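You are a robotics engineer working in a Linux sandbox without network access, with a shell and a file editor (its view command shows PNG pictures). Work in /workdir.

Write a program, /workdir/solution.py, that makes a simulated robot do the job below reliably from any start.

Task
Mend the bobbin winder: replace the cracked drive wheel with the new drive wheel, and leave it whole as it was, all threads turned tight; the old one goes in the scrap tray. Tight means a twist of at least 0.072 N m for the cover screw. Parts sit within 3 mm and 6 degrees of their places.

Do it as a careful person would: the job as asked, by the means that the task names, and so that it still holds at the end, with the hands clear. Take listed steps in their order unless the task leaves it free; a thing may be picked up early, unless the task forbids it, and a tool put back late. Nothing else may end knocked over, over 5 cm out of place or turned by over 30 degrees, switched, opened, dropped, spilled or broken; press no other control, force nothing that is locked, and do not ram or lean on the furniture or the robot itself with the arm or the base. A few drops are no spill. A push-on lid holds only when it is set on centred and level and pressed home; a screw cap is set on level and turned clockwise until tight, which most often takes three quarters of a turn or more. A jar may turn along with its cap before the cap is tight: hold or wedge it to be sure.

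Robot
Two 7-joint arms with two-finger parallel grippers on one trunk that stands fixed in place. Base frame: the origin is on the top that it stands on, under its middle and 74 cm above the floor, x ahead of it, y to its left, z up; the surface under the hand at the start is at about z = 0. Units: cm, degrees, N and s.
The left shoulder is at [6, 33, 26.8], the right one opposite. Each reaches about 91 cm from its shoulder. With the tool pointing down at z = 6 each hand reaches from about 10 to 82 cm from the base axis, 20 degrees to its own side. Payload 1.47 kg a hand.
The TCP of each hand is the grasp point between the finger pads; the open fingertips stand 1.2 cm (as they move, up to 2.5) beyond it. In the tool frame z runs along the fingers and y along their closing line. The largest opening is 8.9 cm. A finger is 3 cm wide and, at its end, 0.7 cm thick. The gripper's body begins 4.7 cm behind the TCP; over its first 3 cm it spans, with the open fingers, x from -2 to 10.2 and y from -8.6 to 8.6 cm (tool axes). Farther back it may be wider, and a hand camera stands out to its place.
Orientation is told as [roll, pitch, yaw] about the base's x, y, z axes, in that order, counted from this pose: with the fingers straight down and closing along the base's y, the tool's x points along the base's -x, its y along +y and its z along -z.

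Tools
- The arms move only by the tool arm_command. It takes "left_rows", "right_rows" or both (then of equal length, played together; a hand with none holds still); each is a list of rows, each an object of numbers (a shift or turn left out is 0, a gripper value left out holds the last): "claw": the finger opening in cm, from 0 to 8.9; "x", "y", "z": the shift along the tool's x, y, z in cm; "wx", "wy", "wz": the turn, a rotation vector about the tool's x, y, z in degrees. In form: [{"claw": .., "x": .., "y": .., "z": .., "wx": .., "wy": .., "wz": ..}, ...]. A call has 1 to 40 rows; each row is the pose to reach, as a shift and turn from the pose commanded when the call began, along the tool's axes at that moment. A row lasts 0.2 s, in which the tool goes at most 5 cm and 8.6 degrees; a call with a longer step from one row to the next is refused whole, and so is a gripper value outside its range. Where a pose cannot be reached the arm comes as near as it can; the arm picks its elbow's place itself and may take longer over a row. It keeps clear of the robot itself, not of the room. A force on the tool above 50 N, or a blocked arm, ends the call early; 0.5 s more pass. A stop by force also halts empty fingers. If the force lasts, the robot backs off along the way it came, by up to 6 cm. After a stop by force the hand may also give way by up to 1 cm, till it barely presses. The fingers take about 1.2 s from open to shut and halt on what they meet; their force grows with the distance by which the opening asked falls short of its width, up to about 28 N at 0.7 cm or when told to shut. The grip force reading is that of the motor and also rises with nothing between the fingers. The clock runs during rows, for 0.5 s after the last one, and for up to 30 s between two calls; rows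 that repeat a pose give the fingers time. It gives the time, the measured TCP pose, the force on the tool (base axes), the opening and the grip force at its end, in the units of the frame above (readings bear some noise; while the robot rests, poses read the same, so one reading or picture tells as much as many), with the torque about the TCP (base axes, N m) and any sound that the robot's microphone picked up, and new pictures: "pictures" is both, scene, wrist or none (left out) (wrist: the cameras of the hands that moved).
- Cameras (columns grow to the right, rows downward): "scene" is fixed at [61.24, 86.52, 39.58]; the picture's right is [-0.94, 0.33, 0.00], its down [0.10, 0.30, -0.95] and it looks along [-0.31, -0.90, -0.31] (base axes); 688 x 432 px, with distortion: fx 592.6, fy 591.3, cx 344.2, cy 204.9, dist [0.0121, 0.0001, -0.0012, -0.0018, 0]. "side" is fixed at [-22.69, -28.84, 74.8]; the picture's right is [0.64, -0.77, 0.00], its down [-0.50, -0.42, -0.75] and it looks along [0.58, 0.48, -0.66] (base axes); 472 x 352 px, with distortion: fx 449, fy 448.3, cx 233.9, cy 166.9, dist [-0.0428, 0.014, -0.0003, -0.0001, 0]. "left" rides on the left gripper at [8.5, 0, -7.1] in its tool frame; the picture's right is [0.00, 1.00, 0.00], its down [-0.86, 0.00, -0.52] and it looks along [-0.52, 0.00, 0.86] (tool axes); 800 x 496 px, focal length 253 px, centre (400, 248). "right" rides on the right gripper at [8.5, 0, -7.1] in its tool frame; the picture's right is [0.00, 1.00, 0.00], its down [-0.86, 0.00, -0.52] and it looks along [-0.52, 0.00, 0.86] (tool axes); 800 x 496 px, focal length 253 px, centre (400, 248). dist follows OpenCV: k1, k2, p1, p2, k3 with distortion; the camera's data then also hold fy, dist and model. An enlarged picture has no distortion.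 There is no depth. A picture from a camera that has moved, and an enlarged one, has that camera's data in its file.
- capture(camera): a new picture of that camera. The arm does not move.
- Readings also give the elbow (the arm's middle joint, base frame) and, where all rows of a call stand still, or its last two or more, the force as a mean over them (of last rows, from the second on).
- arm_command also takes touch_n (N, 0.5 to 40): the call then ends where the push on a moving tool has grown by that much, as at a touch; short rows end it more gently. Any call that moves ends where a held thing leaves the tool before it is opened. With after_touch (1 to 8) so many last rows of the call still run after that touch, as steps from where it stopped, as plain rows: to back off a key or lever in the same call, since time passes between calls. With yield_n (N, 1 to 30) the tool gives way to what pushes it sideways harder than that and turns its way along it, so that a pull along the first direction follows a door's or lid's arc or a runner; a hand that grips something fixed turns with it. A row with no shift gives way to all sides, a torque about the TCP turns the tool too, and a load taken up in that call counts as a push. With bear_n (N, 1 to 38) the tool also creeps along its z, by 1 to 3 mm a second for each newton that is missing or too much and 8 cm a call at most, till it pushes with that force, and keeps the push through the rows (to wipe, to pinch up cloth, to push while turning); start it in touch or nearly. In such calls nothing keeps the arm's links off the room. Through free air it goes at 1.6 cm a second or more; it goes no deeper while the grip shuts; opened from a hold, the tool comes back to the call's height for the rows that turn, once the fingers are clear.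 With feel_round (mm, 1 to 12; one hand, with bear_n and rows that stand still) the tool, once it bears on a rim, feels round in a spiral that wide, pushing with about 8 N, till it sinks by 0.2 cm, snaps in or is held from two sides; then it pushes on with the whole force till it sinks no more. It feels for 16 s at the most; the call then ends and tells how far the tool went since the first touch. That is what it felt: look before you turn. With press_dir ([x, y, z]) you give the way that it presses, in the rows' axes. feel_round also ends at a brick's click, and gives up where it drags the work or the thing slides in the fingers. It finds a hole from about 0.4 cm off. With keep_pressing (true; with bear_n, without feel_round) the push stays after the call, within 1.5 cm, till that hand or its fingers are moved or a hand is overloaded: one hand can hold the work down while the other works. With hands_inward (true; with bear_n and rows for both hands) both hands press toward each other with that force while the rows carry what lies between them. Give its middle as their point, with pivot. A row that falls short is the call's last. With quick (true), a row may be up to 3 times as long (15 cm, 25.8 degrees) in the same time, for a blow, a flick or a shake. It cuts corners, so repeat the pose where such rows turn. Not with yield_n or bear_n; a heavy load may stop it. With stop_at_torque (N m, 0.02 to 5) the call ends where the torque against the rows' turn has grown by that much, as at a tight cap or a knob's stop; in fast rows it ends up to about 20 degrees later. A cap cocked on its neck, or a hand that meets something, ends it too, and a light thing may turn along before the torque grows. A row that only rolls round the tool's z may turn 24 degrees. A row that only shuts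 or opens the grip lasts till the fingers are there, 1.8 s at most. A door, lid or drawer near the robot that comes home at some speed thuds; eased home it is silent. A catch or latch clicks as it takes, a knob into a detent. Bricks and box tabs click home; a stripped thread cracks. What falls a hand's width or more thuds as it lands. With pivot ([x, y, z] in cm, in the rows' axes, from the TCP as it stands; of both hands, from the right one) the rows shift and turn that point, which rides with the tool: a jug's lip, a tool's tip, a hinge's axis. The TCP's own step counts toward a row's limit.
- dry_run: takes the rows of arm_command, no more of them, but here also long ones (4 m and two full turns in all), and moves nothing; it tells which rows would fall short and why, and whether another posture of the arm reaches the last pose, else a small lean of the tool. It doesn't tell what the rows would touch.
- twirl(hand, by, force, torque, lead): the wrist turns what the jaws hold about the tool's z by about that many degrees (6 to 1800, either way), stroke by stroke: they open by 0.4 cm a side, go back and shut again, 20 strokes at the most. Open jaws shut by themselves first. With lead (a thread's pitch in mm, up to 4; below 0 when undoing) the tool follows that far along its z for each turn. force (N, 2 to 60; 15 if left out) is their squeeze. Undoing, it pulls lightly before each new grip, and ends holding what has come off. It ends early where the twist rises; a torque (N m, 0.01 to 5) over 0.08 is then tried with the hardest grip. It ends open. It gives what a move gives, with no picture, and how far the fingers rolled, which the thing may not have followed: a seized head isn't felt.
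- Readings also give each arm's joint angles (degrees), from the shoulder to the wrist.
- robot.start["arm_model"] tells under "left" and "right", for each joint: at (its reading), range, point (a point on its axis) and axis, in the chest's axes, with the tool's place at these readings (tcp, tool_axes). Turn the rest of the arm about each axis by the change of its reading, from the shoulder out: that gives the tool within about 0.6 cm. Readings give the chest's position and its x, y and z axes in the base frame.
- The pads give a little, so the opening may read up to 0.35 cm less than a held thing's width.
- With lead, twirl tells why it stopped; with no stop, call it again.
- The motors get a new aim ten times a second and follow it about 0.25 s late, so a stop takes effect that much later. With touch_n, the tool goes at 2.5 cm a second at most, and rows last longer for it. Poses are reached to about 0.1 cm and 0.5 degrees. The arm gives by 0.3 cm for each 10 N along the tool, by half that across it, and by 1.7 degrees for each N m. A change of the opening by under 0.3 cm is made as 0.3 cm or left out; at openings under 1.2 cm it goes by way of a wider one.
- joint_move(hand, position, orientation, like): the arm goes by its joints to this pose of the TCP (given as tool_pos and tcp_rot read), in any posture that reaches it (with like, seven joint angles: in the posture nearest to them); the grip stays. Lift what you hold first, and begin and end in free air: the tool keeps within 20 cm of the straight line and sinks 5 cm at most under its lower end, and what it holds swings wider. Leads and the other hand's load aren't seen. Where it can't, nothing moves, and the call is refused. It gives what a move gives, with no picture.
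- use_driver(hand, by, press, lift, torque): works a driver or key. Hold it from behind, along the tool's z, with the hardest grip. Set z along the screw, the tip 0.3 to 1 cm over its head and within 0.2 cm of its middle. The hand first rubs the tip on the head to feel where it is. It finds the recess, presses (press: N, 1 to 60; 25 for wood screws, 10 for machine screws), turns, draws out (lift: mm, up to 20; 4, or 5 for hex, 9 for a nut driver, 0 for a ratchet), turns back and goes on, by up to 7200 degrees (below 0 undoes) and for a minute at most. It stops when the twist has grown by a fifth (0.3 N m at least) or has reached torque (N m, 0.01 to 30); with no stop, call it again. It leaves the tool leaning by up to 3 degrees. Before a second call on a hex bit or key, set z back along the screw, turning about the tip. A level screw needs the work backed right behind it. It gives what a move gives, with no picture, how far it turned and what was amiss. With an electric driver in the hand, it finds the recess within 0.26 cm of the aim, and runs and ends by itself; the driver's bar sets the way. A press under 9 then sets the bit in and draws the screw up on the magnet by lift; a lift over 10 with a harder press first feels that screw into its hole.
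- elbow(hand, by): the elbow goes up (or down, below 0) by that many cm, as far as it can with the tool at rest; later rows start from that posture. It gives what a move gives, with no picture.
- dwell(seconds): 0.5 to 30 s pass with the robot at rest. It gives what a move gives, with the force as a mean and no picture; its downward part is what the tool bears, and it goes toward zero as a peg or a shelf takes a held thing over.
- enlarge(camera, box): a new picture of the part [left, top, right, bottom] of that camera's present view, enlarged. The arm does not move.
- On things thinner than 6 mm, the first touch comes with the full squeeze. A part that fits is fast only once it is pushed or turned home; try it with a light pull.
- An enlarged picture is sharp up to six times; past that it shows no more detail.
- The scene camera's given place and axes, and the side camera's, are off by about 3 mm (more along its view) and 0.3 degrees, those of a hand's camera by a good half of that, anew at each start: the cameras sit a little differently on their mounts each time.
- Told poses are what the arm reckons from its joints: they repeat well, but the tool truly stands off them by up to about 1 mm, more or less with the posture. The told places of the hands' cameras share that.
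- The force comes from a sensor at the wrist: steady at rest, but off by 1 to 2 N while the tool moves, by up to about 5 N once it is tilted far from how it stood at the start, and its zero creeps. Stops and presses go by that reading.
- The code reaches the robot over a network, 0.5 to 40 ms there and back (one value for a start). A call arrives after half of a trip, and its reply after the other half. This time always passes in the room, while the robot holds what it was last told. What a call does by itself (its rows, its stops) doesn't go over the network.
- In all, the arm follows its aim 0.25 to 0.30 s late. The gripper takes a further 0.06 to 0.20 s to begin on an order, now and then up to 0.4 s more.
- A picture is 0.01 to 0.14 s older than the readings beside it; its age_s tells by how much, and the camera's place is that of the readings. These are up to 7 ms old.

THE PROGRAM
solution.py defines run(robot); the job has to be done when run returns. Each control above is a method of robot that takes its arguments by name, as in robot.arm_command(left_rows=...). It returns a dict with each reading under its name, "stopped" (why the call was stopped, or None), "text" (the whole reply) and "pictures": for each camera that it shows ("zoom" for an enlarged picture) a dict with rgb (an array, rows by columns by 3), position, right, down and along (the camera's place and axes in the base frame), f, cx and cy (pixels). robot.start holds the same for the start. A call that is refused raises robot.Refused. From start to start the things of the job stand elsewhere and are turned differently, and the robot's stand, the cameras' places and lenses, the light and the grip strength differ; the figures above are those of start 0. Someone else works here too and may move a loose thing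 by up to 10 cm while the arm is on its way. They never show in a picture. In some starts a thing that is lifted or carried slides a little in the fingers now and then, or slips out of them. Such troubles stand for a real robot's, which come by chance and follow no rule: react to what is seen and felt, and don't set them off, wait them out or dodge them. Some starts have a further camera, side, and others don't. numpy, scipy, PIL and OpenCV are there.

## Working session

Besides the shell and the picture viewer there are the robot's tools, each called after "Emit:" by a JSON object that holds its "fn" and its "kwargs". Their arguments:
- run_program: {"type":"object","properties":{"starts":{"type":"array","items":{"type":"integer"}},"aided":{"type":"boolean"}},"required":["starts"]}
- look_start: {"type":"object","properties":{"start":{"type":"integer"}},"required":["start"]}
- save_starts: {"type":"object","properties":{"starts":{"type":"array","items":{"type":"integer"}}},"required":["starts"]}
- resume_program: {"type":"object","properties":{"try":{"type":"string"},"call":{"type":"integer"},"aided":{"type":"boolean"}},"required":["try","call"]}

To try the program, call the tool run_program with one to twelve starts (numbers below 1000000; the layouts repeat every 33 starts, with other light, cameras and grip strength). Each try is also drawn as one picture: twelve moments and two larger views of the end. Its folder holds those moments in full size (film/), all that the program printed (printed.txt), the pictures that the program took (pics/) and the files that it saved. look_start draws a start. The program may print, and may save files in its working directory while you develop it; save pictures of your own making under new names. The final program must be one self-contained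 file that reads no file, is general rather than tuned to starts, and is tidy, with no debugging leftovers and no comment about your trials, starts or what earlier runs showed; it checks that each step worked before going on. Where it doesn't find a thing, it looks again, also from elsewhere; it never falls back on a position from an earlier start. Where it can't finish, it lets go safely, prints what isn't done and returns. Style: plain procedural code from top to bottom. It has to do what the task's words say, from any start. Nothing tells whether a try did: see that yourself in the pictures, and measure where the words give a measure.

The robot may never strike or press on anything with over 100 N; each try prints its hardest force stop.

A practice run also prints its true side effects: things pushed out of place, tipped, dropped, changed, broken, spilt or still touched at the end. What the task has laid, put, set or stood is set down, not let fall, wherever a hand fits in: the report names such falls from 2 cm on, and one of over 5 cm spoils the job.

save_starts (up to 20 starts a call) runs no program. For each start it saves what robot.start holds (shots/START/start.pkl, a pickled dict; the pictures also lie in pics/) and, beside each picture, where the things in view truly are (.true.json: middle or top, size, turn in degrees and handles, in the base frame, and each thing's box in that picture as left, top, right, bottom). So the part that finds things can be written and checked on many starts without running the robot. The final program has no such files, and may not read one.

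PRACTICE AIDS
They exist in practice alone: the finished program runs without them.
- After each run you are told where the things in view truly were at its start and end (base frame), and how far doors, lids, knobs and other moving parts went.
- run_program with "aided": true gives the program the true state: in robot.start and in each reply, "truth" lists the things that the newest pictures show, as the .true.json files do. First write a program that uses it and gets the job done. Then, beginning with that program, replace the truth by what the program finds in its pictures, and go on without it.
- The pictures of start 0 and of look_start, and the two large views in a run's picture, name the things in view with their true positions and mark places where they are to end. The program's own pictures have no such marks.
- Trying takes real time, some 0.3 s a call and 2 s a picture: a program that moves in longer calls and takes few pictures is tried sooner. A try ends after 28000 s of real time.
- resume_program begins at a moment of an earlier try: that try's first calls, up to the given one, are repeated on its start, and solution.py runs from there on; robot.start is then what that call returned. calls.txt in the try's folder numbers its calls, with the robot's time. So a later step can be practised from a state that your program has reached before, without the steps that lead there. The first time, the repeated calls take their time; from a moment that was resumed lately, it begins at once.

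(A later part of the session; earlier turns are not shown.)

```bash
cd /workdir && cat src/p4.py
```

```text
# ---------------------------------------------------------------- looking

def wide_view(hand='right'):
    call('capture', camera=hand)
    return dict(now['pictures'][hand], hand=hand, fingers=fingers(*tool_pose()))


def close_up(names, margin=0.8):
    """An enlarged picture of these things, from the right hand's camera."""
    eye, axes = compose(tool_pose(), (LENS_PLACE, LENS_AXES))
    points = outlines(names, eye)[0]
    points = np.vstack([points + margin * side * axis for axis in axes.T[:2] for side in (-1, 1)])
    size = np.array([800, 496])
    pixels = np.clip(project(dict(eye=eye, axes=axes, f=253.0, middle=size / 2), points), 0, size)
    low, high = pixels.min(0), pixels.max(0)
    half = size / 2 * max(1 / 5, *(high - low) / size)
    middle = np.clip((low + high) / 2, half, size - half)
    call('enlarge', camera='right', box=np.round(np.r_[middle - half, middle + half]).astype(int).tolist())
    return dict(now['pictures']['zoom'], hand='right', fingers=fingers(*tool_pose()))


def slacks_of(name):
    """How far a thing, and each part on it, may be off the pose that is noted for it."""
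    slacks = {name: (0.4, 0.4, 0.02, 0, 0, 3 * (name in HEADINGS))}
    for part in family(name)[1:]:
        if part in SHAPE:
            lean = 2 * (part == 'driver')
            slacks[part] = (0.04, 0.04, 0.2 if part in SCREWS else 0.03, lean, lean, 0.5 * (part == 'cover'))
    return dict(slacks, mount=mount_slack.copy())


def best_fit(picture, slacks, starts=(ZERO,)):
    """Fit from one first shift after another, until the edges match well."""
    best = 0.0, None, None
    for start in starts:
        changes, shares = fit([picture], slacks, np.array(start, float))
        if shares['all'] >= best[0]:
            best = shares['all'], changes, shares
        if best[0] > GOOD_MATCH:
            break
    return best


def measure(name, **looser):
    """Measure a thing and the parts on it, if it is about where it is thought to be."""
    slacks = dict(slacks_of(name), **looser)
    share, changes, shares = best_fit(close_up(slacks), slacks,
                                      [ZERO, (0.5, 0, 0), (-0.5, 0, 0), (0, 0.5, 0), (0, -0.5, 0)])
    if share > FAIR_MATCH:
        adopt(changes)
        seen.update(shares)
    return share > FAIR_MATCH


def spot(name, pictures, middle, reach):
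    """Find a thing by its colours, near the middle."""
    score, pose = max((search([picture], name, middle, reach) for picture in pictures), key=lambda hit: hit[0])
    if score > 0.2:
        attach(name, 'table', pose)
    return score > 0.2


def locate(name):
    """Measure a thing from where the hand is, or else look around for it."""
    if name in SHAPE and measure(name):
        return True
    return spot(name, [wide_view()], pose_of(name)[0], 16) and (name not in SHAPE or measure(name))


def lookout(azimuth, out, roll=0.0, height=40.0, hand='right'):
    return BASE[hand] + spin(azimuth)[:, 0] * out + height * UP, attitude(azimuth + 180 + roll, 12)


def hunt(name):
    """Look for a thing from high up: first around its last place, then all over the table."""
    at = pose_of(name)[0]
    azimuth, out = heading(at - BASE['right']), np.clip(span(at, BASE['right']), 26, 60)
    nearby = [(azimuth, out, roll, 28) for roll in (0, -80, 80)]
    for view in nearby + LOOKOUTS:
        if route('right', lookout(*view)):
            travel([lookout(*view)])
            if spot(name, [wide_view()], at, 25 if view in nearby else 60):
                return
    raise Mishap(f'the {name} is nowhere to be seen')


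def approach(target, goal, options, opening, rise, back=0.0):
    """Choose how to get at the target, go over it and measure it. Returns the chosen option."""
    for _ in range(5):
        option = choose(options(), goal, opening, target, rise)
        before, (at, axes) = pose_of(target)[0], raised(goal(*option), rise)
        arm = at + back * spin(yaw_of(axes))[:, 0] - before
        travel(((before + spin(angle) @ arm, spin(angle) @ axes) for angle in (0, 45, -45, 90, -90, 135, -135)),
               claw=None if in_hand() else opening)
        if not locate(target):
            hunt(target)
        elif span(before, pose_of(target)[0]) < 1.2 and has_room(goal(*option), opening, target):
            return option
    raise Mishap(f'cannot get a good look at the {target}')


def check_hold():
    """Measure how the held thing sits in the fingers."""
    name = in_hand()
    picture = close_up([name])
    firm = best_fit(picture, {name: (0.2, 0.15, 0.03, 0.7, 1.5, 1.5 * (name == 'cover'))})
    loose = best_fit(picture, {name: (0.6, 0.15, 0.6, 0.7, 6, 1.5 * (name == 'cover'))},
                     [ZERO, (0, 0, 0.5), (0.5, 0, 0), (-0.5, 0, 0), (0, 0, 1.0)])
    share, changes, _ = loose if loose[0] > firm[0] + 0.08 else firm
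    if share < FAIR_MATCH:
        raise Mishap(f'cannot see how the {name} sits in the fingers')
    adopt(changes)


def survey():
    """Find everything on the table, and move the left hand out of the way."""
    for hand in BASE:
        aim[hand] = tool_pose(hand)
        move(raised(aim[hand], max(0, 34 - aim[hand][0][2])), hand)
    azimuth = max(-42, heading(aim['left'][0] - BASE['left']))
    travel((lookout(azimuth, out, hand='left') for out in (32, 36, 28)), 'left')
    views[:] = [wide_view('left')]
    wanted = ['winder', 'tray', 'stand', 'new wheel']
    for view in LOOKOUTS:
        if wanted and route('right', lookout(*view)):
            travel([lookout(*view)])
            views.append(wide_view())
            wanted = [name for name in wanted if not spot(name, views[-2:], (28, -10), 50)]
    if wanted:
        raise Mishap('cannot see the ' + ' or the '.join(wanted))
    find_leaflet()
    where['driver'] = 'stand', SEAT['driver'] * UP, LEVEL
    where['pins'] = 'winder', ZERO, LEVEL
    for name in ('old wheel', 'cover', 'collar', 'bobbin'):
        where[name] = 'winder', SEAT[name] * UP, LEVEL
    for name, x in SCREWS.items():
        where[name] = 'winder', np.array([x, 0, HEAD_TOP]), LEVEL
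    rest_left()


def find_leaflet():
    """Find the leaflet; the wall runs close behind it, along the table like the screwdriver's stand."""
    first = [dict(now['robot'].start['pictures'][hand], hand=hand) for hand in BASE]
    score, (at, axes) = search(views + first, 'leaflet', (30, -10), 50)
    if score < 0.15:
        raise Mishap('cannot see where the leaflet stands')
    attach('leaflet', 'table', (at, axes))
    along = spin(square_to('stand', heading(axes[:, 0])))
    corners = [at + axes @ [x, 19.3, 0] for x in (-21, 21)]
    attach('wall', 'table', (max(corners, key=lambda corner: corner @ along[:, 1]), along))


def rest_left():
    """Take the left hand to where it is least in the way."""
    def crowding(pose):
        return sum(max(0, 33 - span(pose[0], pose_of(name)[0])) for name in ('winder', 'tray', 'new wheel'))
    rests = [lookout(azimuth, 30, 0, 42, 'left') for azimuth in range(-50, 61, 10)]
    travel(sorted((pose for pose in rests if has_room(pose, 12, 'winder')), key=crowding), 'left', 0)


def calibrate():
    """Learn how the right camera sits on its mount, by looking at the winder from three sides."""
    def goal(yaw, lean):
        return at_height(pose_of('winder')[0], 18), attitude(yaw, lean)
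    middle, _ = approach('winder', goal, lambda: stances(pose_of('winder')[0]), 8.8, 0)
    slacks = slacks_of('winder')
    pictures = [close_up(slacks)]
    for side in (1, -1):
        travel(goal(middle + side * angle, 0) for angle in (115, 90, 60, 30, 0))
        pictures.append(close_up(slacks))
    changes, shares = fit(pictures, slacks)
    if shares['all'] < FAIR_MATCH:
        raise Mishap('the winder does not look the same from all sides')
    adopt(changes)
    mount_slack[:] = 0


# ---------------------------------------------------------------- taking and putting

def upright(axes):
    """The lean of these axes, without their yaw."""
    return axes @ spin(-heading(axes[:, 0]))


def yaws_on(name, *angles):
    """Yaws of the hand at these angles to a thing's length, either way round."""
    return [heading(pose_of(name)[1][:, 0]) + half + angle for half in (0, 180) for angle in angles]


def square_to(name, yaw):
    return min(yaws_on(name, 0), key=lambda other: abs(wrap(other - yaw)))


def grasp_pose(name, yaw, lean=0.0):
    at, axes = pose_of(name)
    width, height, _ = GRIP[name]
    tool = upright(axes) @ attitude(square_to(name, yaw) if name == 'cover' else yaw, lean)
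    point = np.array([-0.7 * np.sign(lean), 0, fingertip(width)])
    return at + axes[:, 2] * (height + 0.8 * abs(np.sin(np.radians(lean)))) - tool @ point, tool


def carry_pose(at, yaw, lean=0.0):
    """The tool's pose that brings the foot of the held thing to this place."""
    foot = at + 2.2 * abs(np.sin(np.radians(lean))) * UP, spin(yaw) @ turn([0, lean, 0])
    return compose(foot, inverse(where[in_hand()][1:]))


def grip(name, pose):
    """Come down round a thing from above and take hold of it."""
    width, height, _ = GRIP[name]
    over = BULK[name][0][2] - height + 0.6
    travel([raised(pose, over + 2.5)])
    if move(raised(pose, over)) or move(pose, shift=0.5, touch_n=5):
        raise Mishap(f'the fingers met something on the way to the {name}')
    set_claw(0)
    if abs(now['right_width'] - width) > 0.4:
        raise Mishap(f'the fingers did not close on the {name}')
    at, axes = pose_of(name)
    attach(name, 'hand', (at, upright(axes) @ spin(yaw_of(tool_pose()[1]))))


def let_go(name, support, pose):
    attach(name, support, pose)
    set_claw(GRIP[name][2])
    move(raised(aim['right'], BULK[name][0][2] - GRIP[name][1] + 1.2 + 2 * (support == 'winder')))


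def take(name):
    """Pick a thing up, from the winder, from the stand or from the table."""
    support = where[name][0]
    target = support if support in ('winder', 'stand') else name

    def options():
        at = pose_of(name)[0]
        if name in ('cover', 'driver'):
            return stances(at, (0,), yaws_on(name, 0) if name == 'cover' else yaws_on(name, 0, 90))
        if support == 'winder':
            return stances(at, (0,), yaws_on(support, 0, -25, 25)) if 'wheel' in name else stances(at)
        return stances(at, (0, -12, 12, -22, 22, -32))

    def goal(yaw, lean):
        return grasp_pose(name, yaw, lean)
    yaw, lean = approach(target, goal, options, GRIP[name][2], 6.5 if name in ('bobbin', 'collar') else 8.0)
    pose = pose_of(name)
    grip(name, goal(yaw, lean))
    clear = {'winder': SPINDLE_TIP, 'stand': STAND_TOP}.get(support, 1.0) + 1.2
    if move(raised(aim['right'], clear - pose[0][2]), shift=0.5, touch_n=9):
        move(goal(yaw, lean))
        let_go(name, support, pose)
        raise Mishap(f'the {name} does not come free')
    if name == 'cover':
        for part, x in SCREWS.items():
            where[part] = 'cover', np.array([x, 0, HEAD_TOP - SEAT['cover']]), LEVEL
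    if lean:
        park(name)
        take(name)


def set_down(name, pose, support, floor):
    travel([raised(pose, 2.2)])
    move(raised(pose, -0.5), shift=0.25, touch_n=3)
    at, axes = pose_of(name)
    let_go(name, support, (at_height(at, floor), spin(heading(axes[:, 0]))))


def park(name):
    """Set the held thing down on a free part of the table."""
    options = [(at, *stance) for at in free_spots(6.0 if name == 'cover' else 2.2) for stance in stances(at)[:5]]
    option = choose(options, carry_pose, GRIP[name][2], name, 5.0)
    set_down(name, carry_pose(*option), 'table', 0.0)


def scrap(name):
    """Lay the held thing in the middle of the scrap tray."""
    def goal(yaw, lean):
        return carry_pose(at_height(pose_of('tray')[0], TRAY_FLOOR), yaw, lean)
    option = approach('tray', goal, lambda: stances(pose_of('tray')[0], (0, -12, 12, -22, 22)), GRIP[name][2], 14.0)
    set_down(name, goal(*option), 'tray', TRAY_FLOOR)


def feel_in(seat, entry):
    """Lower the held thing past the height where it could catch, trying beside it if it does."""
    for dx, dy in PROBES:
        pose = seat[0] + spin(yaw_of(seat[1])) @ [dx, dy, 0], seat[1]
        move(raised(pose, entry + 0.45))
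        if not move(raised(pose, entry - 0.6), shift=0.15, touch_n=3):
            return pose
    raise Mishap(f'the {in_hand()} does not go into its place')


def seat(name):
    """Put the held part onto the spindle, or the screwdriver into its stand."""
    support, top = ('stand', STAND_TOP) if name == 'driver' else ('winder', SPINDLE_TIP)

    def options():
        angles = {'cover': (0,), 'new wheel': (0, -25, 25)}.get(name, range(0, 180, 20))
        return stances(pose_of(support)[0], (0,), yaws_on(support, *angles))

    def goal(yaw, _):
        return carry_pose(at_height(pose_of(support)[0], SEAT[name]), square_to(support, yaw) if name == 'cover' else yaw)
    entry = top - SEAT[name]
    option = approach(support, goal, options, GRIP[name][2], entry + 4, {'cover': 9, 'new wheel': 2.5}.get(name, 0))
    travel([raised(goal(*option), entry + 2.5)])
    check_hold()
    move(raised(goal(*option), entry + 1))
    pose = feel_in(goal(*option), entry - 2.65 * (name == 'cover'))
    move(raised(pose, -0.3), shift=0.3, touch_n=6)
    at, axes = pose_of(name)
    if at[2] - SEAT[name] > (1.0 if name in ('collar', 'driver') else 0.35):
        raise Mishap(f'the {name} does not go down to its seat')
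    let_go(name, support, (at_height(pose_of(support)[0], at[2] if name == 'collar' else SEAT[name]),
                           pose_of(support)[1] if name == 'cover' else spin(heading(axes[:, 0]))))
    if name == 'cover':
        for part, x in SCREWS.items():
            where[part] = 'winder', np.array([x, 0, HEAD_TOP + 0.45]), LEVEL


# ---------------------------------------------------------------- the collar

def way_to_hold(angle, yaw):
    """Poses of the leaning left hand, from beside the winder till its shut fingers are on the cover."""
    at, axes = pose_of('winder')
    tool = attitude(yaw, -45)
    hold = at + axes @ spin(angle) @ [4.3, 0, 8.4] - tool @ [1.5, 0, fingertip(0)]
    return [(hold + spin(yaw) @ [-back, 0, up], tool) for back, up in ((8, 5), (4, 3.5), (0, 1.5), (0, 0))]


def plan_pull():
    """A way for the left hand to hold the winder down that leaves the right hand room to pull."""
    at, axes = pose_of('winder')
    holds = [(angle, veer, heading(axes[:, 0]) + angle + veer + 180)
             for angle in (28, -28, 152, -152) for veer in (0, -20, 20, -40, 40, -55, 55)]

    def effort(hold):
        _, veer, yaw = hold
        return (abs(abs(roll_at('left', at, yaw)) - 135) + 0.5 * abs(roll_at('right', at, yaw + 180)) + 1.2 * abs(veer))
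    for angle, _, yaw in sorted(holds, key=effort):
        way = way_to_hold(angle, yaw)
        if all(has_room(pose, 0, 'winder') for pose in way) and route('left', way[0], way[1:]):
            pulls = [(yaw + 180 + more, 0) for more in (0, -20, 20) if abs(roll_at('right', at, yaw + 180 + more)) < 165]
            for pull in pulls:
                pose = grasp_pose('collar', *pull)
                if has_room(pose, 4.8, 'winder') and route('right', raised(pose, 10), [pose]):
                    return way, pulls
    raise Mishap('the left hand cannot get at the winder to hold it down')


def pull_collar():
    """Pull the collar off the spindle while the left hand holds the winder down."""
    def goal(yaw, lean):
        return grasp_pose('collar', yaw, lean)
    azimuth = heading(pose_of('winder')[0] - BASE['right'])
    travel(lookout(azimuth - aside, 36, 0, 28) for aside in (60, 45, 30))
    way, pulls = plan_pull()
    travel(way[:1], 'left')
    try:
        if play('left', steps(aim['left'], way[1:3])):
            raise Mishap('the left hand was stopped on its way to the winder')
        move(raised(way[3], -0.6), 'left', 0.3, touch_n=4)
        play('left', [aim['left']] * 10, bear_n=30, keep_pressing=True, press_dir=(-UP @ way[3][1]).tolist())
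        if np.linalg.norm(tool_pose('left')[0] - way[3][0]) > 0.8 or force('left')[2] < 20:
            raise Mishap('the left hand does not bear on the cover')
        grip('collar', goal(*approach('winder', goal, lambda: pulls, GRIP['collar'][2], 10.0)))
        move(raised(aim['right'], 3.8), shift=0.25)
        if pose_of('collar')[0][2] < SPINDLE_TIP:
            raise Mishap('the collar does not come off')
        move(raised(aim['right'], 3))
    finally:
        move(raised(aim['left'], 2.5), 'left')
        play('left', steps(aim['left'], way[1::-1]))
    rest_left()


def press_collar():
    """Press the collar home with the fingertips."""
    def goal(yaw, lean):
        return at_height(pose_of('winder')[0], pose_of('collar')[0][2] + 0.89 + fingertip(1.2)), attitude(yaw, lean)
    option = approach('winder', goal, lambda: stances(pose_of('winder')[0]), 1.3, 6.0)
    move(raised(goal(*option), 0.4))
    play('right', [aim['right']] * 14, bear_n=38)
    move(raised(goal(*option), 6.0), claw=4.8)
    where['collar'] = 'winder', SEAT['collar'] * UP, LEVEL
    if not measure('winder', collar=(0.01, 0.01, 0.4, 0, 0, 0)) or where['collar'][1][2] > SEAT['collar'] + 0.15:
        raise Mishap('the collar is not home')


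# ---------------------------------------------------------------- the screws

def tip_height():
    return pose_of('driver')[0][2]


def twist():
    return now['right_wrist_torque'][2]


def turning(at, z, first, last, step):
    """Poses that turn the screwdriver about its own axis."""
    n = int(np.ceil(abs(last - first) / step))
    return [carry_pose(at_height(at, z), yaw) for yaw in np.linspace(first, last, n + 1)[1:]]


def set_on(name):
    """Bring the screwdriver's tip over a screw. Returns the yaws between which it can be turned."""
    def goal(yaw, _):
        return carry_pose(pose_of(name)[0], yaw)

    def options():
        at = pose_of(name)[0]
        return sorted(stances(at), key=lambda stance: abs(roll_at('right', at, stance[0])))
    yaw, _ = approach('winder', goal, options, GRIP['driver'][2], 3.5)
    call('elbow', hand='right', by=30)
    check_hold()
    at = pose_of(name)[0]
    travel([raised(goal(yaw, 0), 1.2)])
    low, high = (next((angle for angle in (150, 135, 105, 75, 45, 15)
                       if reachable('right', turning(at, at[2], yaw, yaw + side * angle, 15))), 0) for side in (-1, 1))
    sweep = min(270, (low + high) // 90 * 90)
    if not sweep:
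        raise Mishap(f'the wrist cannot turn at the {name}')
    middle = yaw + np.clip(0, sweep / 2 - low, high - sweep / 2)
    return yaw, middle - sweep / 2, middle + sweep / 2


def stroke(at, z, yaw, first, last, step, **options):
    """Lift the tip, turn back to the first yaw, press the tip into the screw and turn it to the last."""
    def tip(height, angle):
        return [carry_pose(at_height(at, height), angle)]
    if play('right', tip(z + 0.8, yaw) * 2 + turning(at, z + 0.8, yaw, first, 23), quick=True):
        raise Mishap('the screwdriver caught on something')
    return play('right', tip(z + 0.2, first) + tip(z - 0.33, first) + turning(at, z - 0.33, first, last, step),
                quick=True, **options)


def undo(name):
    """Turn a screw out until it rises no more."""
    yaw, low, high = set_on(name)
    at = pose_of(name)[0]
    heights = [at[2] - 0.38]
    for count in range(1, int(9.5 * 360 / (high - low))):
        stroke(at, heights[-1] + PITCH / 2, yaw, low, high, 23)
        heights.append(tip_height())
        yaw, turns = high, count * (high - low) / 360
        if turns > 2.9 and heights[-1] - min(heights[1:]) < 0.06 and at[2] < HEAD_TOP + 0.2:
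            break
        if turns > 7.4 and heights[-1] - heights[-3] < 0.06:
            break
    move(raised(aim['right'], 4.0))
    where[name] = 'winder', at_height(where[name][1], heights[-1] + 0.38), LEVEL
    if not measure('winder') or where[name][1][2] < HEAD_TOP + 0.3:
        raise Mishap(f'the {name} has not come out')


def tighten(name):
    """Turn a screw in, and then on in small steps until it is tight."""
    yaw, low, high = set_on(name)
    at, rest = pose_of(name)[0], twist()
    z = at[2] - 0.38
    for count in range(1, int(12 * 360 / (high - low))):
        near = count * (high - low) > 5.3 * 360 or at[2] < HEAD_TOP + 0.25
        stopped = stroke(at, z - PITCH / 2, yaw, high, low, 10 if near else 23, stop_at_torque=0.08)
        yaw = yaw_of(aim['right'][1] @ where['driver'][2] @ DOWN)
        yaw = (low + high) / 2 + wrap(yaw - (low + high) / 2)
        z = z if stopped else tip_height()
        for _ in range(12 if stopped or twist() - rest > 0.05 else 0):
            if twist() - rest > TIGHT or yaw < low - 10:
                break
            yaw -= 4
            play('right', [carry_pose(at_height(at, z - 0.4), yaw)])
        if twist() - rest > TIGHT:
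            break
    tight = twist() - rest > TIGHT
    move(raised(aim['right'], 4.0))
    where[name] = 'winder', at_height(where[name][1], z + 0.38), LEVEL
    if not (measure('winder') and where[name][1][2] < HEAD_TOP + 0.2 and tight):
        raise Mishap(f'the {name} has not gone tight')


# ---------------------------------------------------------------- the job

def get(name):
    """Have this thing in the hand."""
    if in_hand() != name:
        pull_collar() if name == 'collar' and where[name][0] == 'winder' else take(name)


def recover():
    """After a mishap: get the right hand clear, and take a fresh hold of what it has."""
    name = in_hand()
    if not name:
        set_claw(min(8.8, now['right_width'] + 3))
    move(raised(aim['right'], 5.0))
    if name and name != 'driver':
        park(name)


def attempt(thing, action, part=None):
    """Take a thing and do something with it; after a mishap, try again."""
    for tries_left in range(5, -1, -1):
        try:
            if thing:
                get(thing)
            return action(*filter(None, [part or thing]))
        except Mishap as mishap:
            if not tries_left:
                raise
            print(f'Trying again: {mishap}.')
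            try:
                recover()
            except Mishap as another:
                print(f'Also, {another}.')


STEPS = [
    ('find the things', None, survey),
    ('measure the winder', None, calibrate),
    ('take the bobbin off', 'bobbin', park),
    ('pull the collar off', 'collar', park),
    ('undo the first screw', 'driver', undo, 'first screw'),
    ('undo the second screw', 'driver', undo, 'second screw'),
    ('stand the screwdriver aside', 'driver', seat),
    ('take the cover off', 'cover', park),
    ('lay the cracked wheel in the scrap tray', 'old wheel', scrap),
    ('fit the new wheel', 'new wheel', seat),
    ('put the cover on', 'cover', seat),
    ('tighten the first screw', 'driver', tighten, 'first screw'),
    ('tighten the second screw', 'driver', tighten, 'second screw'),
    ('put the screwdriver back', 'driver', seat),
    ('put the collar on', 'collar', seat),
    ('press the collar home', None, press_collar),
    ('put the bobbin on', 'bobbin', seat),
]


def run(robot):
    now.update(robot.start, robot=robot)
    for k, (_, *step) in enumerate(STEPS):
        try:
            attempt(*step)
        except Mishap as mishap:
            print(f'Stopped: {mishap}. Not done:', '; '.join(later[0] for later in STEPS[k:]) + '.')
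            return
    move(raised(aim['right'], 8.0))
    print('The bobbin winder is mended.')
```

```bash
cd /workdir && cat dev.py ed.py
```

```text
# ================================================================ development layer
import pickle as _pk, time as _time, traceback as _tb
np.set_printoptions(precision=2, suppress=True, linewidth=220)
_log = open('log.txt', 'w'); _n = [0]; _calls = [0]
def L(*a):
    print('%6.1f #%d' % (now.get('time_s', 0), _calls[0]), *a, file=_log); _log.flush()
def _truth(names=None):
    return [(t['name'][-9:], t.get('centre'), t['yaw'], t.get('tilt')) for t in now.get('truth') or [] if 'centre' in t and (not names or any(n in t['name'] for n in names))]
_call = call
def call(control, **a):
    _call(control, **a); _calls[0] += 1
    if control == 'arm_command':
        h = 'left' if 'left_rows' in a else 'right'
        extra = [l for l in now['text'].split('\n') if not l.startswith(('left', 'right', 'chest', 'time', 'stopped', 'taken'))]
        L('   ', h[0], len(a[h + '_rows']), {k: v for k, v in a.items() if 'rows' not in k and k != 'press_dir'} or '', now[h + '_tool_pos'], now[h + '_tcp_rot'], 'F', now[h + '_ft_force'], 'T', now[h + '_wrist_torque'][2], 'w', now[h + '_width'], 'el', round(now[h + '_elbow'][2]), 'J7', round(now[h + '_joint angles'][6]),
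          ('held', pose_of(in_hand())[0]) if in_hand() else '', (now['stopped'] or '')[:150], extra or '')
    elif control == 'elbow': L('    elbow', now[a['hand'] + '_elbow'])
_follow = follow_aim
def follow_aim(hand, poses, stopped, pressed):
    at, axes = tool_pose(hand); _follow(hand, poses, stopped, pressed)
    if not stopped and (np.linalg.norm(at - poses[-1][0]) > .15 and np.linalg.norm(force(hand)) < 2.5): L('        OFF', at - poses[-1][0], rotvec(poses[-1][1].T @ axes))
_reach = reachable
def reachable(hand, poses):
    try: t = now['robot'].dry_run(**{hand + '_rows': as_rows(hand, poses)})['text']
    except now['robot'].Refused as e: t = 'REFUSED ' + str(e)
    _calls[0] += 1
    if 'every row is in reach' not in t: L('      unreachable', hand, len(poses), poses[-1][0], round(yaw_of(poses[-1][1])), ' '.join(t.split())[:260])
    return 'every row is in reach' in t
def _store(p, tag):
    if 'id' not in p:
        _n[0] += 1; p['id'] = '%03d_%s' % (_n[0], tag.replace(' ', '_'))
        q = {k: v for k, v in p.items() if k not in ('tone', 'colours', 'rgb')}
        q.update(png=cv2.imencode('.png', p['rgb'])[1], where=dict(where), mount=mount.copy(), state={k: v for k, v in now.items() if k.startswith(('right', 'left'))}, truth=now.get('truth'))
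        _pk.dump(q, open(p['id'] + '.pkl', 'wb'))
    return p['id']
_fit = fit
def fit(pictures, slacks, *a, **k):
    ids = [_store(p, list(slacks)[0]) for p in pictures]
    c, s = _fit(pictures, slacks, *a, **k)
    L('  fit', ids[-1], *(a or ''), {n: round(float(v), 2) for n, v in s.items()}, *[(n, v[:6 if np.abs(v[3:]).max() > .01 else 3]) for n, v in c.items() if np.abs(v).max() > .02])
    _pk.dump((slacks, c), open(ids[-1] + '.fit%d' % (slacks[list(slacks)[0]][2] > .5), 'wb'))
    return c, s
_search = search
def search(pictures, name, *a, **k):
    ids = [_store(p, 'wide') for p in pictures]; s, pose = _search(pictures, name, *a, **k)
    L('  search', name, ids[-1], round(s, 2), pose[0], round(heading(pose[1][:, 0]))); return s, pose
_measure = measure
def measure(name, **k):
    ok = _measure(name, **k)
    L('  measured', name, ok, pose_of(name)[0], round(heading(pose_of(name)[1][:, 0]), 1), [round(float(where[s][1][2]), 2) for s in SCREWS], _truth(['cover', 'collar', 'bobbin', 'wheel'] if name == 'winder' else [name.split()[-1]])); return ok
_attempt = attempt
_marks = []
def attempt(*step):
    L('STEP', step[0], step[1].__name__, step[2:]); _marks.append(round(now['time_s']))
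    if STOP_AT and len(_marks) > STOP_AT: raise Mishap('(dev stop)')
    _pk.dump(dict(where=dict(where), mount=mount.copy(), aim=dict(aim), step=len(_marks) - 1), open('step%02d.state' % (len(_marks) - 1), 'wb'))
    return _attempt(*step)
_recover = recover
def recover():
    L('MISHAP', _tb.format_exc().splitlines()[-1])
    now['robot'].capture(camera='scene'); _calls[0] += 1
    now['truth'] = now['robot'].capture(camera='right').get('truth'); _calls[0] += 1
    L('   truth', _truth()); print('  t', now['time_s'], 'step', len(_marks) - 1); _recover()
_run = run
def run(robot):
    t0 = _time.process_time()
    try: _run(robot)
    except Exception: L(_tb.format_exc()); print(_tb.format_exc()[-500:])
    L('END', _marks); print('t', now['time_s'], 'cpu', round(_time.process_time() - t0))
STOP_AT = 0
def sub(f,*pairs):
    s=open(f).read()
    for a,b in zip(pairs[::2],pairs[1::2]):
        assert s.count(a)==1,(f,s.count(a),a)
        s=s.replace(a,b)
    open(f,'w').write(s)
def func(f,name,new):
    import re
    s=open(f).read(); i=s.index('\ndef '+name+'(')+1
    m=re.search(r'\n\n\n(?=\S)|\n\n\n\Z',s[i:]); j=i+m.start() if m else len(s)
    open(f,'w').write(s[:i]+new.strip('\n')+s[j:] if new else s[:i]+s[j+3:])
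```

```bash
cd /workdir && ls runs | tail -30; cut -c1-330 runs/024_start50/log.txt | sed -n '/STEP collar/,$p' | head -70
```

```text
013_start20
013_start21
013_start22
013_start24
013_start29
013_start30
013_start32
013_start5
013_start8
014_start0
015_start0
016_start0
017_start0
018_start0
019_start0
020_start0
021_start0
022_start0
023_start0
023_start15
023_start2
023_start8
024_start13
024_start14
024_start15
024_start2
024_start24
024_start27
024_start50
024_start8
  47.7 #43 STEP collar park ()
  49.9 #45     r 8 {'quick': True} [41.67, -28.49, 27.99] [-0.3, 12.2, -172.8] F [-0.6, 0.1, 0.4] T -0.02 w 4.56 el 53 J7 17   
  49.9 #46       unreachable left 17 [  7.47 -17.98  11.18] 3 left hand would fall short: row 12, 13, 14, 15, 16, 17 (row 12: the arm would meet the other arm; short by 3.9 cm and 9.0 degrees; another posture of the arm reaches the last pose)
  49.9 #47       unreachable left 15 [  9.43 -13.77  11.18] -53 left hand would fall short: row 11, 12, 13, 14, 15 (row 11: the arm would meet the robot's body; short by 3.9 cm and 17.0 degrees; no clear posture reaches the last pose from here; it does with the tool turned by [-13.0, 0.0, -8.0] degrees about the base axes)
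  49.9 #48       unreachable left 14 [  9.28 -13.93  11.18] -33 left hand would fall short: row 10, 11, 12, 13, 14 (row 10: the arm would meet the robot's body; short by 4.5 cm and 17.0 degrees; no clear posture reaches the last pose from here; it does with the tool turned by [8.0, 13.0, 0.0] degrees about the base axes)
  49.9 #49       unreachable left 16 [  7.5  -17.76  11.18] -17 left hand would fall short: row 14, 15, 16 (row 14: the arm would meet the robot's body; short by 1.7 cm and 0.0 degrees; another posture of the arm reaches the last pose)
  49.9 #50       unreachable left 15 [  7.6  -17.56  11.18] -37 left hand would fall short: row 11, 12, 13, 14, 15 (row 11: the arm would meet the robot's body; short by 4.8 cm and 17.0 degrees; no clear posture reaches the last pose from here; it does with the tool turned by [9.0, 12.0, 0.0] degrees about the base axes)
  49.9 #51       unreachable left 17 [  7.52 -18.21  11.18] 23 left hand would fall short: row 11, 12, 13, 14, 15, 16, 17 (row 11: the arm would meet the other arm; short by 1.3 cm and 3.0 degrees; no clear posture reaches the last pose from here; it does with the tool turned by [-10.0, -4.0, -11.0] degrees about the base
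  49.9 #52       unreachable left 15 [  9.19 -14.14  11.18] -13 left hand would fall short: row 11, 12, 13, 14, 15 (row 11: the arm would meet the robot's body; short by 0.9 cm and 3.0 degrees; another posture of the arm reaches the last pose)
  52.9 #56     l 9 {'quick': True} [24.7, -14.17, 16.13] [-0.8, -45.0, -156.6] F [0.1, -0.2, -0.1] T 0.01 w 0.0 el 52 J7 61   
  53.8 #57     l 2  [17.46, -17.19, 12.62] [-0.1, -44.9, -156.9] F [0.9, -0.2, -0.1] T 0.01 w 0.0 el 51 J7 62   
  53.8 #57         OFF [ 0.15  0.05 -0.06] [ 0.05  0.1  -0.05]
  55.7 #58     l 7 {'touch_n': 4} [17.44, -17.21, 11.18] [0.2, -45.0, -157.1] F [-0.2, -0.7, 0.6] T 0.03 w 0.0 el 51 J7 61  stopped in row 7 (left hand): the force on the tool changed by as much as was asked; the commanded pose now lies on the row's line, as far along as th 
  58.3 #59     l 10 {'bear_n': 30, 'keep_pressing': True} [17.44, -17.23, 11.11] [0.2, -45.2, -157.4] F [-1.6, 11.2, 29.5] T -0.06 w 0.0 el 50 J7 61   
  58.3 #60       unreachable right 13 [ 12.4  -17.73  11.2 ] 23 right hand would fall short: row 4, 5, 6, 7, 8, 9, 10, 11, 12, 13 (row 4: the arm would meet the other arm; short by 1.8 cm and 10.0 degrees; another posture of the arm reaches the last pose)
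  58.3 #61       unreachable right 12 [ 12.4  -17.73  11.2 ] 3 right hand would fall short: row 4, 5, 6, 7, 8, 9, 10, 11, 12 (row 4: the arm would meet the other arm; short by 3.6 cm and 18.0 degrees; another posture of the arm reaches the last pose)
  58.3 #62       unreachable right 14 [ 12.4  -17.73  11.2 ] 43 right hand would fall short: row 5, 6, 7, 8, 9, 10, 11, 12, 13, 14 (row 5: the arm would meet the other arm; short by 3.5 cm and 21.0 degrees; another posture of the arm reaches the last pose)
  59.2 #63     l 1  [17.33, -17.2, 12.32] [0.2, -44.9, -157.0] F [-0.1, -0.1, -0.6] T 0.02 w 0.0 el 51 J7 62   
  59.2 #63         OFF [-0.11  0.03 -1.29] [-0.28  0.3  -0.28]
  60.2 #64     l 2  [24.64, -14.12, 16.19] [0.3, -45.0, -157.1] F [-0.3, -0.1, -0.7] T 0.03 w 0.0 el 52 J7 60   
  60.2 #64 MISHAP <run_path>.Mishap: the hand cannot get at the winder
  60.2 #66    truth [('in winder', [15.1, -19.0, 5.5], -25.0, 0), ('ive wheel', [35.4, -14.0, 1.1], -37.0, 0), ('eel cover', [12.4, -17.7, 6.9], -25.0, 0), ('bobbin', [26.4, -7.8, 0.6], -45.0, 0), ('ver screw', [8.4, -15.9, 8.0], -25.0, 0), ('ver screw', [16.4, -19.6, 8.0], -25.0, 0), ('in collar', [12.4, -17.7, 9.0], -25.0, 0),
  61.6 #67     r 1  [41.67, -28.47, 28.0] [-0.1, 12.2, -172.7] F [-0.3, 0.4, 0.1] T -0.01 w 7.56 el 53 J7 18   
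  62.6 #68     r 2  [41.62, -28.47, 32.97] [-0.1, 12.2, -172.7] F [-0.3, 0.1, 0.0] T -0.01 w 7.56 el 53 J7 17   
  63.4 #70     r 1 {'quick': True} [41.75, -28.5, 28.03] [-0.1, 12.2, -172.8] F [0.2, 0.1, 0.3] T -0.01 w 7.56 el 53 J7 18   
  63.4 #71       unreachable left 14 [  7.47 -17.98  11.18] 3 left hand would fall short: row 2, 3, 4, 5, 6, 7, 8, 9, 10, 11, 12, 13, 14 (row 2: the arm would meet the other arm; short by 1.3 cm and 10.0 degrees; another posture of the arm reaches the last pose)
  63.4 #72       unreachable left 20 [  9.43 -13.77  11.18] -53 left hand would fall short: row 4, 5, 6, 7, 8, 9, 10, 11, 12, 13, 14, 15, 16, 17, 18, 19, 20 (row 4: the arm would meet the other arm; short by 0.7 cm and 8.0 degrees; no clear posture reaches the last pose from here; it does with the tool turned by [-13.0, 0.
  63.4 #73       unreachable left 19 [  9.28 -13.93  11.18] -33 left hand would fall short: row 4, 5, 6, 7, 8, 9, 10, 11, 12, 13, 14, 15, 16, 17, 18, 19 (row 4: the arm would meet the other arm; short by 0.9 cm and 9.0 degrees; no clear posture reaches the last pose from here; it does with the tool turned by [8.0, 13.0, 0.
  63.4 #74       unreachable left 15 [  7.5  -17.76  11.18] -17 left hand would fall short: row 2, 3, 4, 5, 6, 7, 8, 9, 10, 11, 12, 13, 14, 15 (row 2: the arm would meet the other arm; short by 1.1 cm and 9.0 degrees; another posture of the arm reaches the last pose)
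  63.4 #75       unreachable left 16 [  7.6  -17.56  11.18] -37 left hand would fall short: row 2, 3, 4, 5, 6, 7, 8, 9, 10, 11, 12, 13, 14, 15, 16 (row 2: the arm would meet the other arm; short by 0.9 cm and 8.0 degrees; no clear posture reaches the last pose from here; it does with the tool turned by [9.0, 12.0, 0.0] deg
  63.4 #76       unreachable left 13 [  7.52 -18.21  11.18] 23 left hand would fall short: row 2, 3, 4, 5, 6, 7, 8, 9, 10, 11, 12, 13 (row 2: the arm would meet the other arm; short by 1.6 cm and 11.0 degrees; no clear posture reaches the last pose from here; it does with the tool turned by [-10.0, -4.0, -11.0] degrees ab
  63.4 #77       unreachable left 14 [  9.19 -14.14  11.18] -13 left hand would fall short: row 2, 3, 4, 5, 6, 7, 8, 9, 10, 11, 12, 13, 14 (row 2: the arm would meet the other arm; short by 1.2 cm and 11.0 degrees; another posture of the arm reaches the last pose)
  63.4 #79       unreachable right 13 [ 12.4  -17.73  11.2 ] 23 right hand would fall short: row 3, 4, 5, 6, 7, 8, 9, 10, 11, 12, 13 (row 3: the arm would meet the other arm; short by 0.3 cm and 2.0 degrees; another posture of the arm reaches the last pose)
  63.4 #80       unreachable right 12 [ 12.4  -17.73  11.2 ] 3 right hand would fall short: row 3, 4, 5, 6, 7, 8, 9, 10, 11, 12 (row 3: the arm would meet the other arm; short by 1.4 cm and 7.0 degrees; another posture of the arm reaches the last pose)
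  63.4 #81       unreachable right 14 [ 12.4  -17.73  11.2 ] 43 right hand would fall short: row 4, 5, 6, 7, 8, 9, 10, 11, 12, 13, 14 (row 4: the arm would meet the other arm; short by 2.7 cm and 16.0 degrees; another posture of the arm reaches the last pose)
  63.4 #82       unreachable left 21 [  9.63 -13.66  11.18] -73 left hand would fall short: row 4, 5, 6, 7, 8, 9, 10, 11, 12, 13, 14, 15, 16, 19, 20, 21 (row 4: the arm would meet the other arm; short by 0.5 cm and 7.0 degrees; another posture of the arm reaches the last pose)
  63.4 #84       unreachable right 14 [ 12.4  -17.73  11.2 ] 43 right hand would fall short: row 4, 5, 6, 7, 8, 9, 10, 11, 12, 13, 14 (row 4: the arm would meet the other arm; short by 2.7 cm and 16.0 degrees; another posture of the arm reaches the last pose)
  63.4 #85       unreachable right 13 [ 12.4  -17.73  11.2 ] 23 right hand would fall short: row 3, 4, 5, 6, 7, 8, 9, 10, 11, 12, 13 (row 3: the arm would meet the other arm; short by 0.3 cm and 2.0 degrees; another posture of the arm reaches the last pose)
  63.4 #86       unreachable left 7 [ 15.4  -21.68  11.18] -233 left hand would fall short: row 2, 3, 4, 5, 6, 7 (row 2: the arm would meet the other arm; short by 3.6 cm and 19.0 degrees; no clear posture reaches the last pose from here; it does with the tool turned by [-13.0, 0.0, 8.0] degrees about the base axes)
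  63.4 #87       unreachable left 14 [  9.17 -14.31  11.18] 2 left hand would fall short: row 2, 3, 4, 5, 6, 7, 8, 9, 10, 11, 12, 13, 14 (row 2: the arm would meet the other arm; short by 1.1 cm and 9.0 degrees; another posture of the arm reaches the last pose)
  63.4 #88       unreachable left 16 [  7.72 -17.43  11.18] -52 left hand would fall short: row 2, 3, 4, 5, 6, 7, 8, 9, 10, 11, 12, 13, 14, 15, 16 (row 2: the arm would meet the other arm; short by 0.9 cm and 10.0 degrees; no clear posture reaches the last pose from here; it does with the tool turned by [13.0, 1.0, 7.0] de
  63.4 #89       unreachable left 12 [  7.64 -18.4   11.18] 43 left hand would fall short: row 2, 3, 4, 5, 6, 7, 8, 9, 10, 11, 12 (row 2: the arm would meet the other arm; short by 1.8 cm and 12.0 degrees; no clear posture reaches the last pose from here; it does with the tool turned by [-16.0, -14.0, -21.0] degrees about
  63.4 #91       unreachable right 14 [ 12.4  -17.73  11.2 ] 38 right hand would fall short: row 4, 5, 6, 7, 8, 9, 10, 11, 12, 13, 14 (row 4: the arm would meet the other arm; short by 2.7 cm and 16.0 degrees; another posture of the arm reaches the last pose)
  63.4 #93       unreachable right 11 [ 12.4  -17.73  11.2 ] 87 right hand would fall short: row 3, 4, 5, 6, 7, 8, 9, 10, 11 (row 3: the arm would meet the other arm; short by 4.5 cm and 12.0 degrees; another posture of the arm reaches the last pose)
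  63.4 #94       unreachable right 11 [ 12.4  -17.73  11.2 ] -253 right hand would fall short: row 3, 4, 5, 6, 7, 8, 9, 10, 11 (row 3: the arm would meet the other arm; short by 4.5 cm and 10.0 degrees; another posture of the arm reaches the last pose)
  63.4 #95       unreachable left 11 [  7.77 -18.51  11.18] 58 left hand would fall short: row 2, 3, 4, 5, 6, 7, 8, 9, 10, 11 (row 2: the arm would meet the other arm; short by 2.2 cm and 14.0 degrees; no clear posture reaches the last pose from here)
  63.4 #96       unreachable left 8 [ 15.2  -21.78  11.18] -253 left hand would fall short: row 2, 3, 4, 5, 6, 7, 8 (row 2: the arm would meet the other arm; short by 3.2 cm and 19.0 degrees; no clear posture reaches the last pose from here; it does with the tool turned by [-29.0, -9.0, 0.0] degrees about the base axes)
  63.4 #98       unreachable right 15 [ 12.4  -17.73  11.2 ] 52 right hand would fall short: row 4, 5, 6, 7, 8, 9, 10, 11, 12, 13, 14, 15 (row 4: the arm would meet the other arm; short by 1.5 cm and 9.0 degrees; no clear posture reaches the last pose from here; it does with the tool turned by [-15.0, -2.0, 0.0] degrees ab
  63.4 #99       unreachable right 11 [ 12.4  -17.73  11.2 ] -268 right hand would fall short: row 3, 4, 5, 6, 7, 8, 9, 10, 11 (row 3: the arm would meet the other arm; short by 4.5 cm and 12.0 degrees; another posture of the arm reaches the last pose)
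  63.4 #100       unreachable left 10 [ 14.8  -21.78  11.18] 72 left hand would fall short: row 2, 3, 4, 5, 6, 7, 8, 9, 10 (row 2: the arm would meet the other arm; short by 2.3 cm and 16.0 degrees; no clear posture reaches the last pose from here)
  63.4 #101       unreachable left 9 [ 14.97 -21.81  11.18] 87 left hand would fall short: row 2, 3, 4, 5, 6, 7, 8, 9 (row 2: the arm would meet the other arm; short by 2.8 cm and 18.0 degrees; no clear posture reaches the last pose from here)
  63.4 #101 MISHAP <run_path>.Mishap: the left hand cannot get at the winder to hold it down
  63.4 #103    truth [('in winder', [15.1, -19.0, 5.5], -25.0, 0), ('ive wheel', [35.4, -14.0, 1.1], -37.0, 0), ('eel cover', [12.4, -17.7, 6.9], -25.0, 0), ('bobbin', [26.4, -7.8, 0.6], -45.0, 0), ('ver screw', [8.4, -15.9, 8.0], -25.0, 0), ('ver screw', [16.4, -19.6, 8.0], -25.0, 0), ('in collar', [12.4, -17.7, 9.0], -25.0, 0)
  66.1 #104     r 1  [41.72, -28.5, 28.01] [-0.1, 12.2, -172.7] F [-0.3, 0.2, 0.4] T -0.01 w 8.84 el 53 J7 18   
  67.1 #105     r 2  [41.69, -28.44, 32.99] [-0.1, 12.2, -172.7] F [-0.1, 0.2, 0.3] T -0.01 w 8.84 el 53 J7 17   
  67.9 #107     r 1 {'quick': True} [41.72, -28.52, 28.06] [-0.1, 12.1, -172.8] F [-0.1, 0.4, 0.0] T -0.01 w 8.84 el 53 J7 18   
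  67.9 #108       unreachable left 14 [  7.47 -17.98  11.18] 3 left hand would fall short: row 2, 3, 4, 5, 6, 7, 8, 9, 10, 11, 12, 13, 14 (row 2: the arm would meet the other arm; short by 1.5 cm and 11.0 degrees; another posture of the arm reaches the last pose)
  67.9 #109       unreachable left 20 [  9.43 -13.77  11.18] -53 left hand would fall short: row 4, 5, 6, 7, 8, 9, 10, 11, 12, 13, 14, 15, 16, 17, 18, 19, 20 (row 4: the arm would meet the other arm; short by 0.8 cm and 10.0 degrees; no clear posture reaches the last pose from here; it does with the tool turned by [-13.0, 0
  67.9 #110       unreachable left 19 [  9.28 -13.93  11.18] -33 left hand would fall short: row 4, 5, 6, 7, 8, 9, 10, 11, 12, 13, 14, 15, 16, 17, 18, 19 (row 4: the arm would meet the other arm; short by 1.1 cm and 11.0 degrees; no clear posture reaches the last pose from here; it does with the tool turned by [8.0, 13.0, 0
  67.9 #111       unreachable left 15 [  7.5  -17.76  11.18] -17 left hand would fall short: row 2, 3, 4, 5, 6, 7, 8, 9, 10, 11, 12, 13, 14, 15 (row 2: the arm would meet the other arm; short by 1.2 cm and 10.0 degrees; another posture of the arm reaches the last pose)
  67.9 #112       unreachable left 16 [  7.6  -17.56  11.18] -37 left hand would fall short: row 2, 3, 4, 5, 6, 7, 8, 9, 10, 11, 12, 13, 14, 15, 16 (row 2: the arm would meet the other arm; short by 1.0 cm and 9.0 degrees; no clear posture reaches the last pose from here; it does with the tool turned by [9.0, 12.0, 0.0] deg
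  67.9 #113       unreachable left 13 [  7.52 -18.21  11.18] 23 left hand would fall short: row 2, 3, 4, 5, 6, 7, 8, 9, 10, 11, 12, 13 (row 2: the arm would meet the other arm; short by 1.7 cm and 12.0 degrees; no clear posture reaches the last pose from here; it does with the tool turned by [-10.0, -4.0, -11.0] degrees ab
  67.9 #114       unreachable left 14 [  9.19 -14.14  11.18] -13 left hand would fall short: row 2, 3, 4, 5, 6, 7, 8, 9, 10, 11, 12, 13, 14 (row 2: the arm would meet the other arm; short by 1.4 cm and 12.0 degrees; another posture of the arm reaches the last pose)
  67.9 #116       unreachable right 13 [ 12.4  -17.73  11.2 ] 23 right hand would fall short: row 3, 4, 5, 6, 7, 8, 9, 10, 11, 12, 13 (row 3: the arm would meet the other arm; short by 0.3 cm and 2.0 degrees; another posture of the arm reaches the last pose)
  67.9 #117       unreachable right 12 [ 12.4  -17.73  11.2 ] 3 right hand would fall short: row 3, 4, 5, 6, 7, 8, 9, 10, 11, 12 (row 3: the arm would meet the other arm; short by 1.4 cm and 7.0 degrees; another posture of the arm reaches the last pose)
  67.9 #118       unreachable right 14 [ 12.4  -17.73  11.2 ] 43 right hand would fall short: row 4, 5, 6, 7, 8, 9, 10, 11, 12, 13, 14 (row 4: the arm would meet the other arm; short by 2.7 cm and 16.0 degrees; another posture of the arm reaches the last pose)
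  67.9 #119       unreachable left 21 [  9.63 -13.66  11.18] -73 left hand would fall short: row 4, 5, 6, 7, 8, 9, 10, 11, 12, 13, 14, 15, 16, 19, 20, 21 (row 4: the arm would meet the other arm; short by 0.6 cm and 9.0 degrees; another posture of the arm reaches the last pose)
  67.9 #121       unreachable right 14 [ 12.4  -17.73  11.2 ] 43 right hand would fall short: row 4, 5, 6, 7, 8, 9, 10, 11, 12, 13, 14 (row 4: the arm would meet the other arm; short by 2.7 cm and 16.0 degrees; another posture of the arm reaches the last pose)
  67.9 #122       unreachable right 13 [ 12.4  -17.73  11.2 ] 23 right hand would fall short: row 3, 4, 5, 6, 7, 8, 9, 10, 11, 12, 13 (row 3: the arm would meet the other arm; short by 0.3 cm and 2.0 degrees; another posture of the arm reaches the last pose)
  67.9 #123       unreachable left 7 [ 15.4  -21.68  11.18] -233 left hand would fall short: row 2, 3, 4, 5, 6, 7 (row 2: the arm would meet the other arm; short by 3.7 cm and 20.0 degrees; no clear posture reaches the last pose from here; it does with the tool turned by [-13.0, 0.0, 8.0] degrees about the base axes)
```

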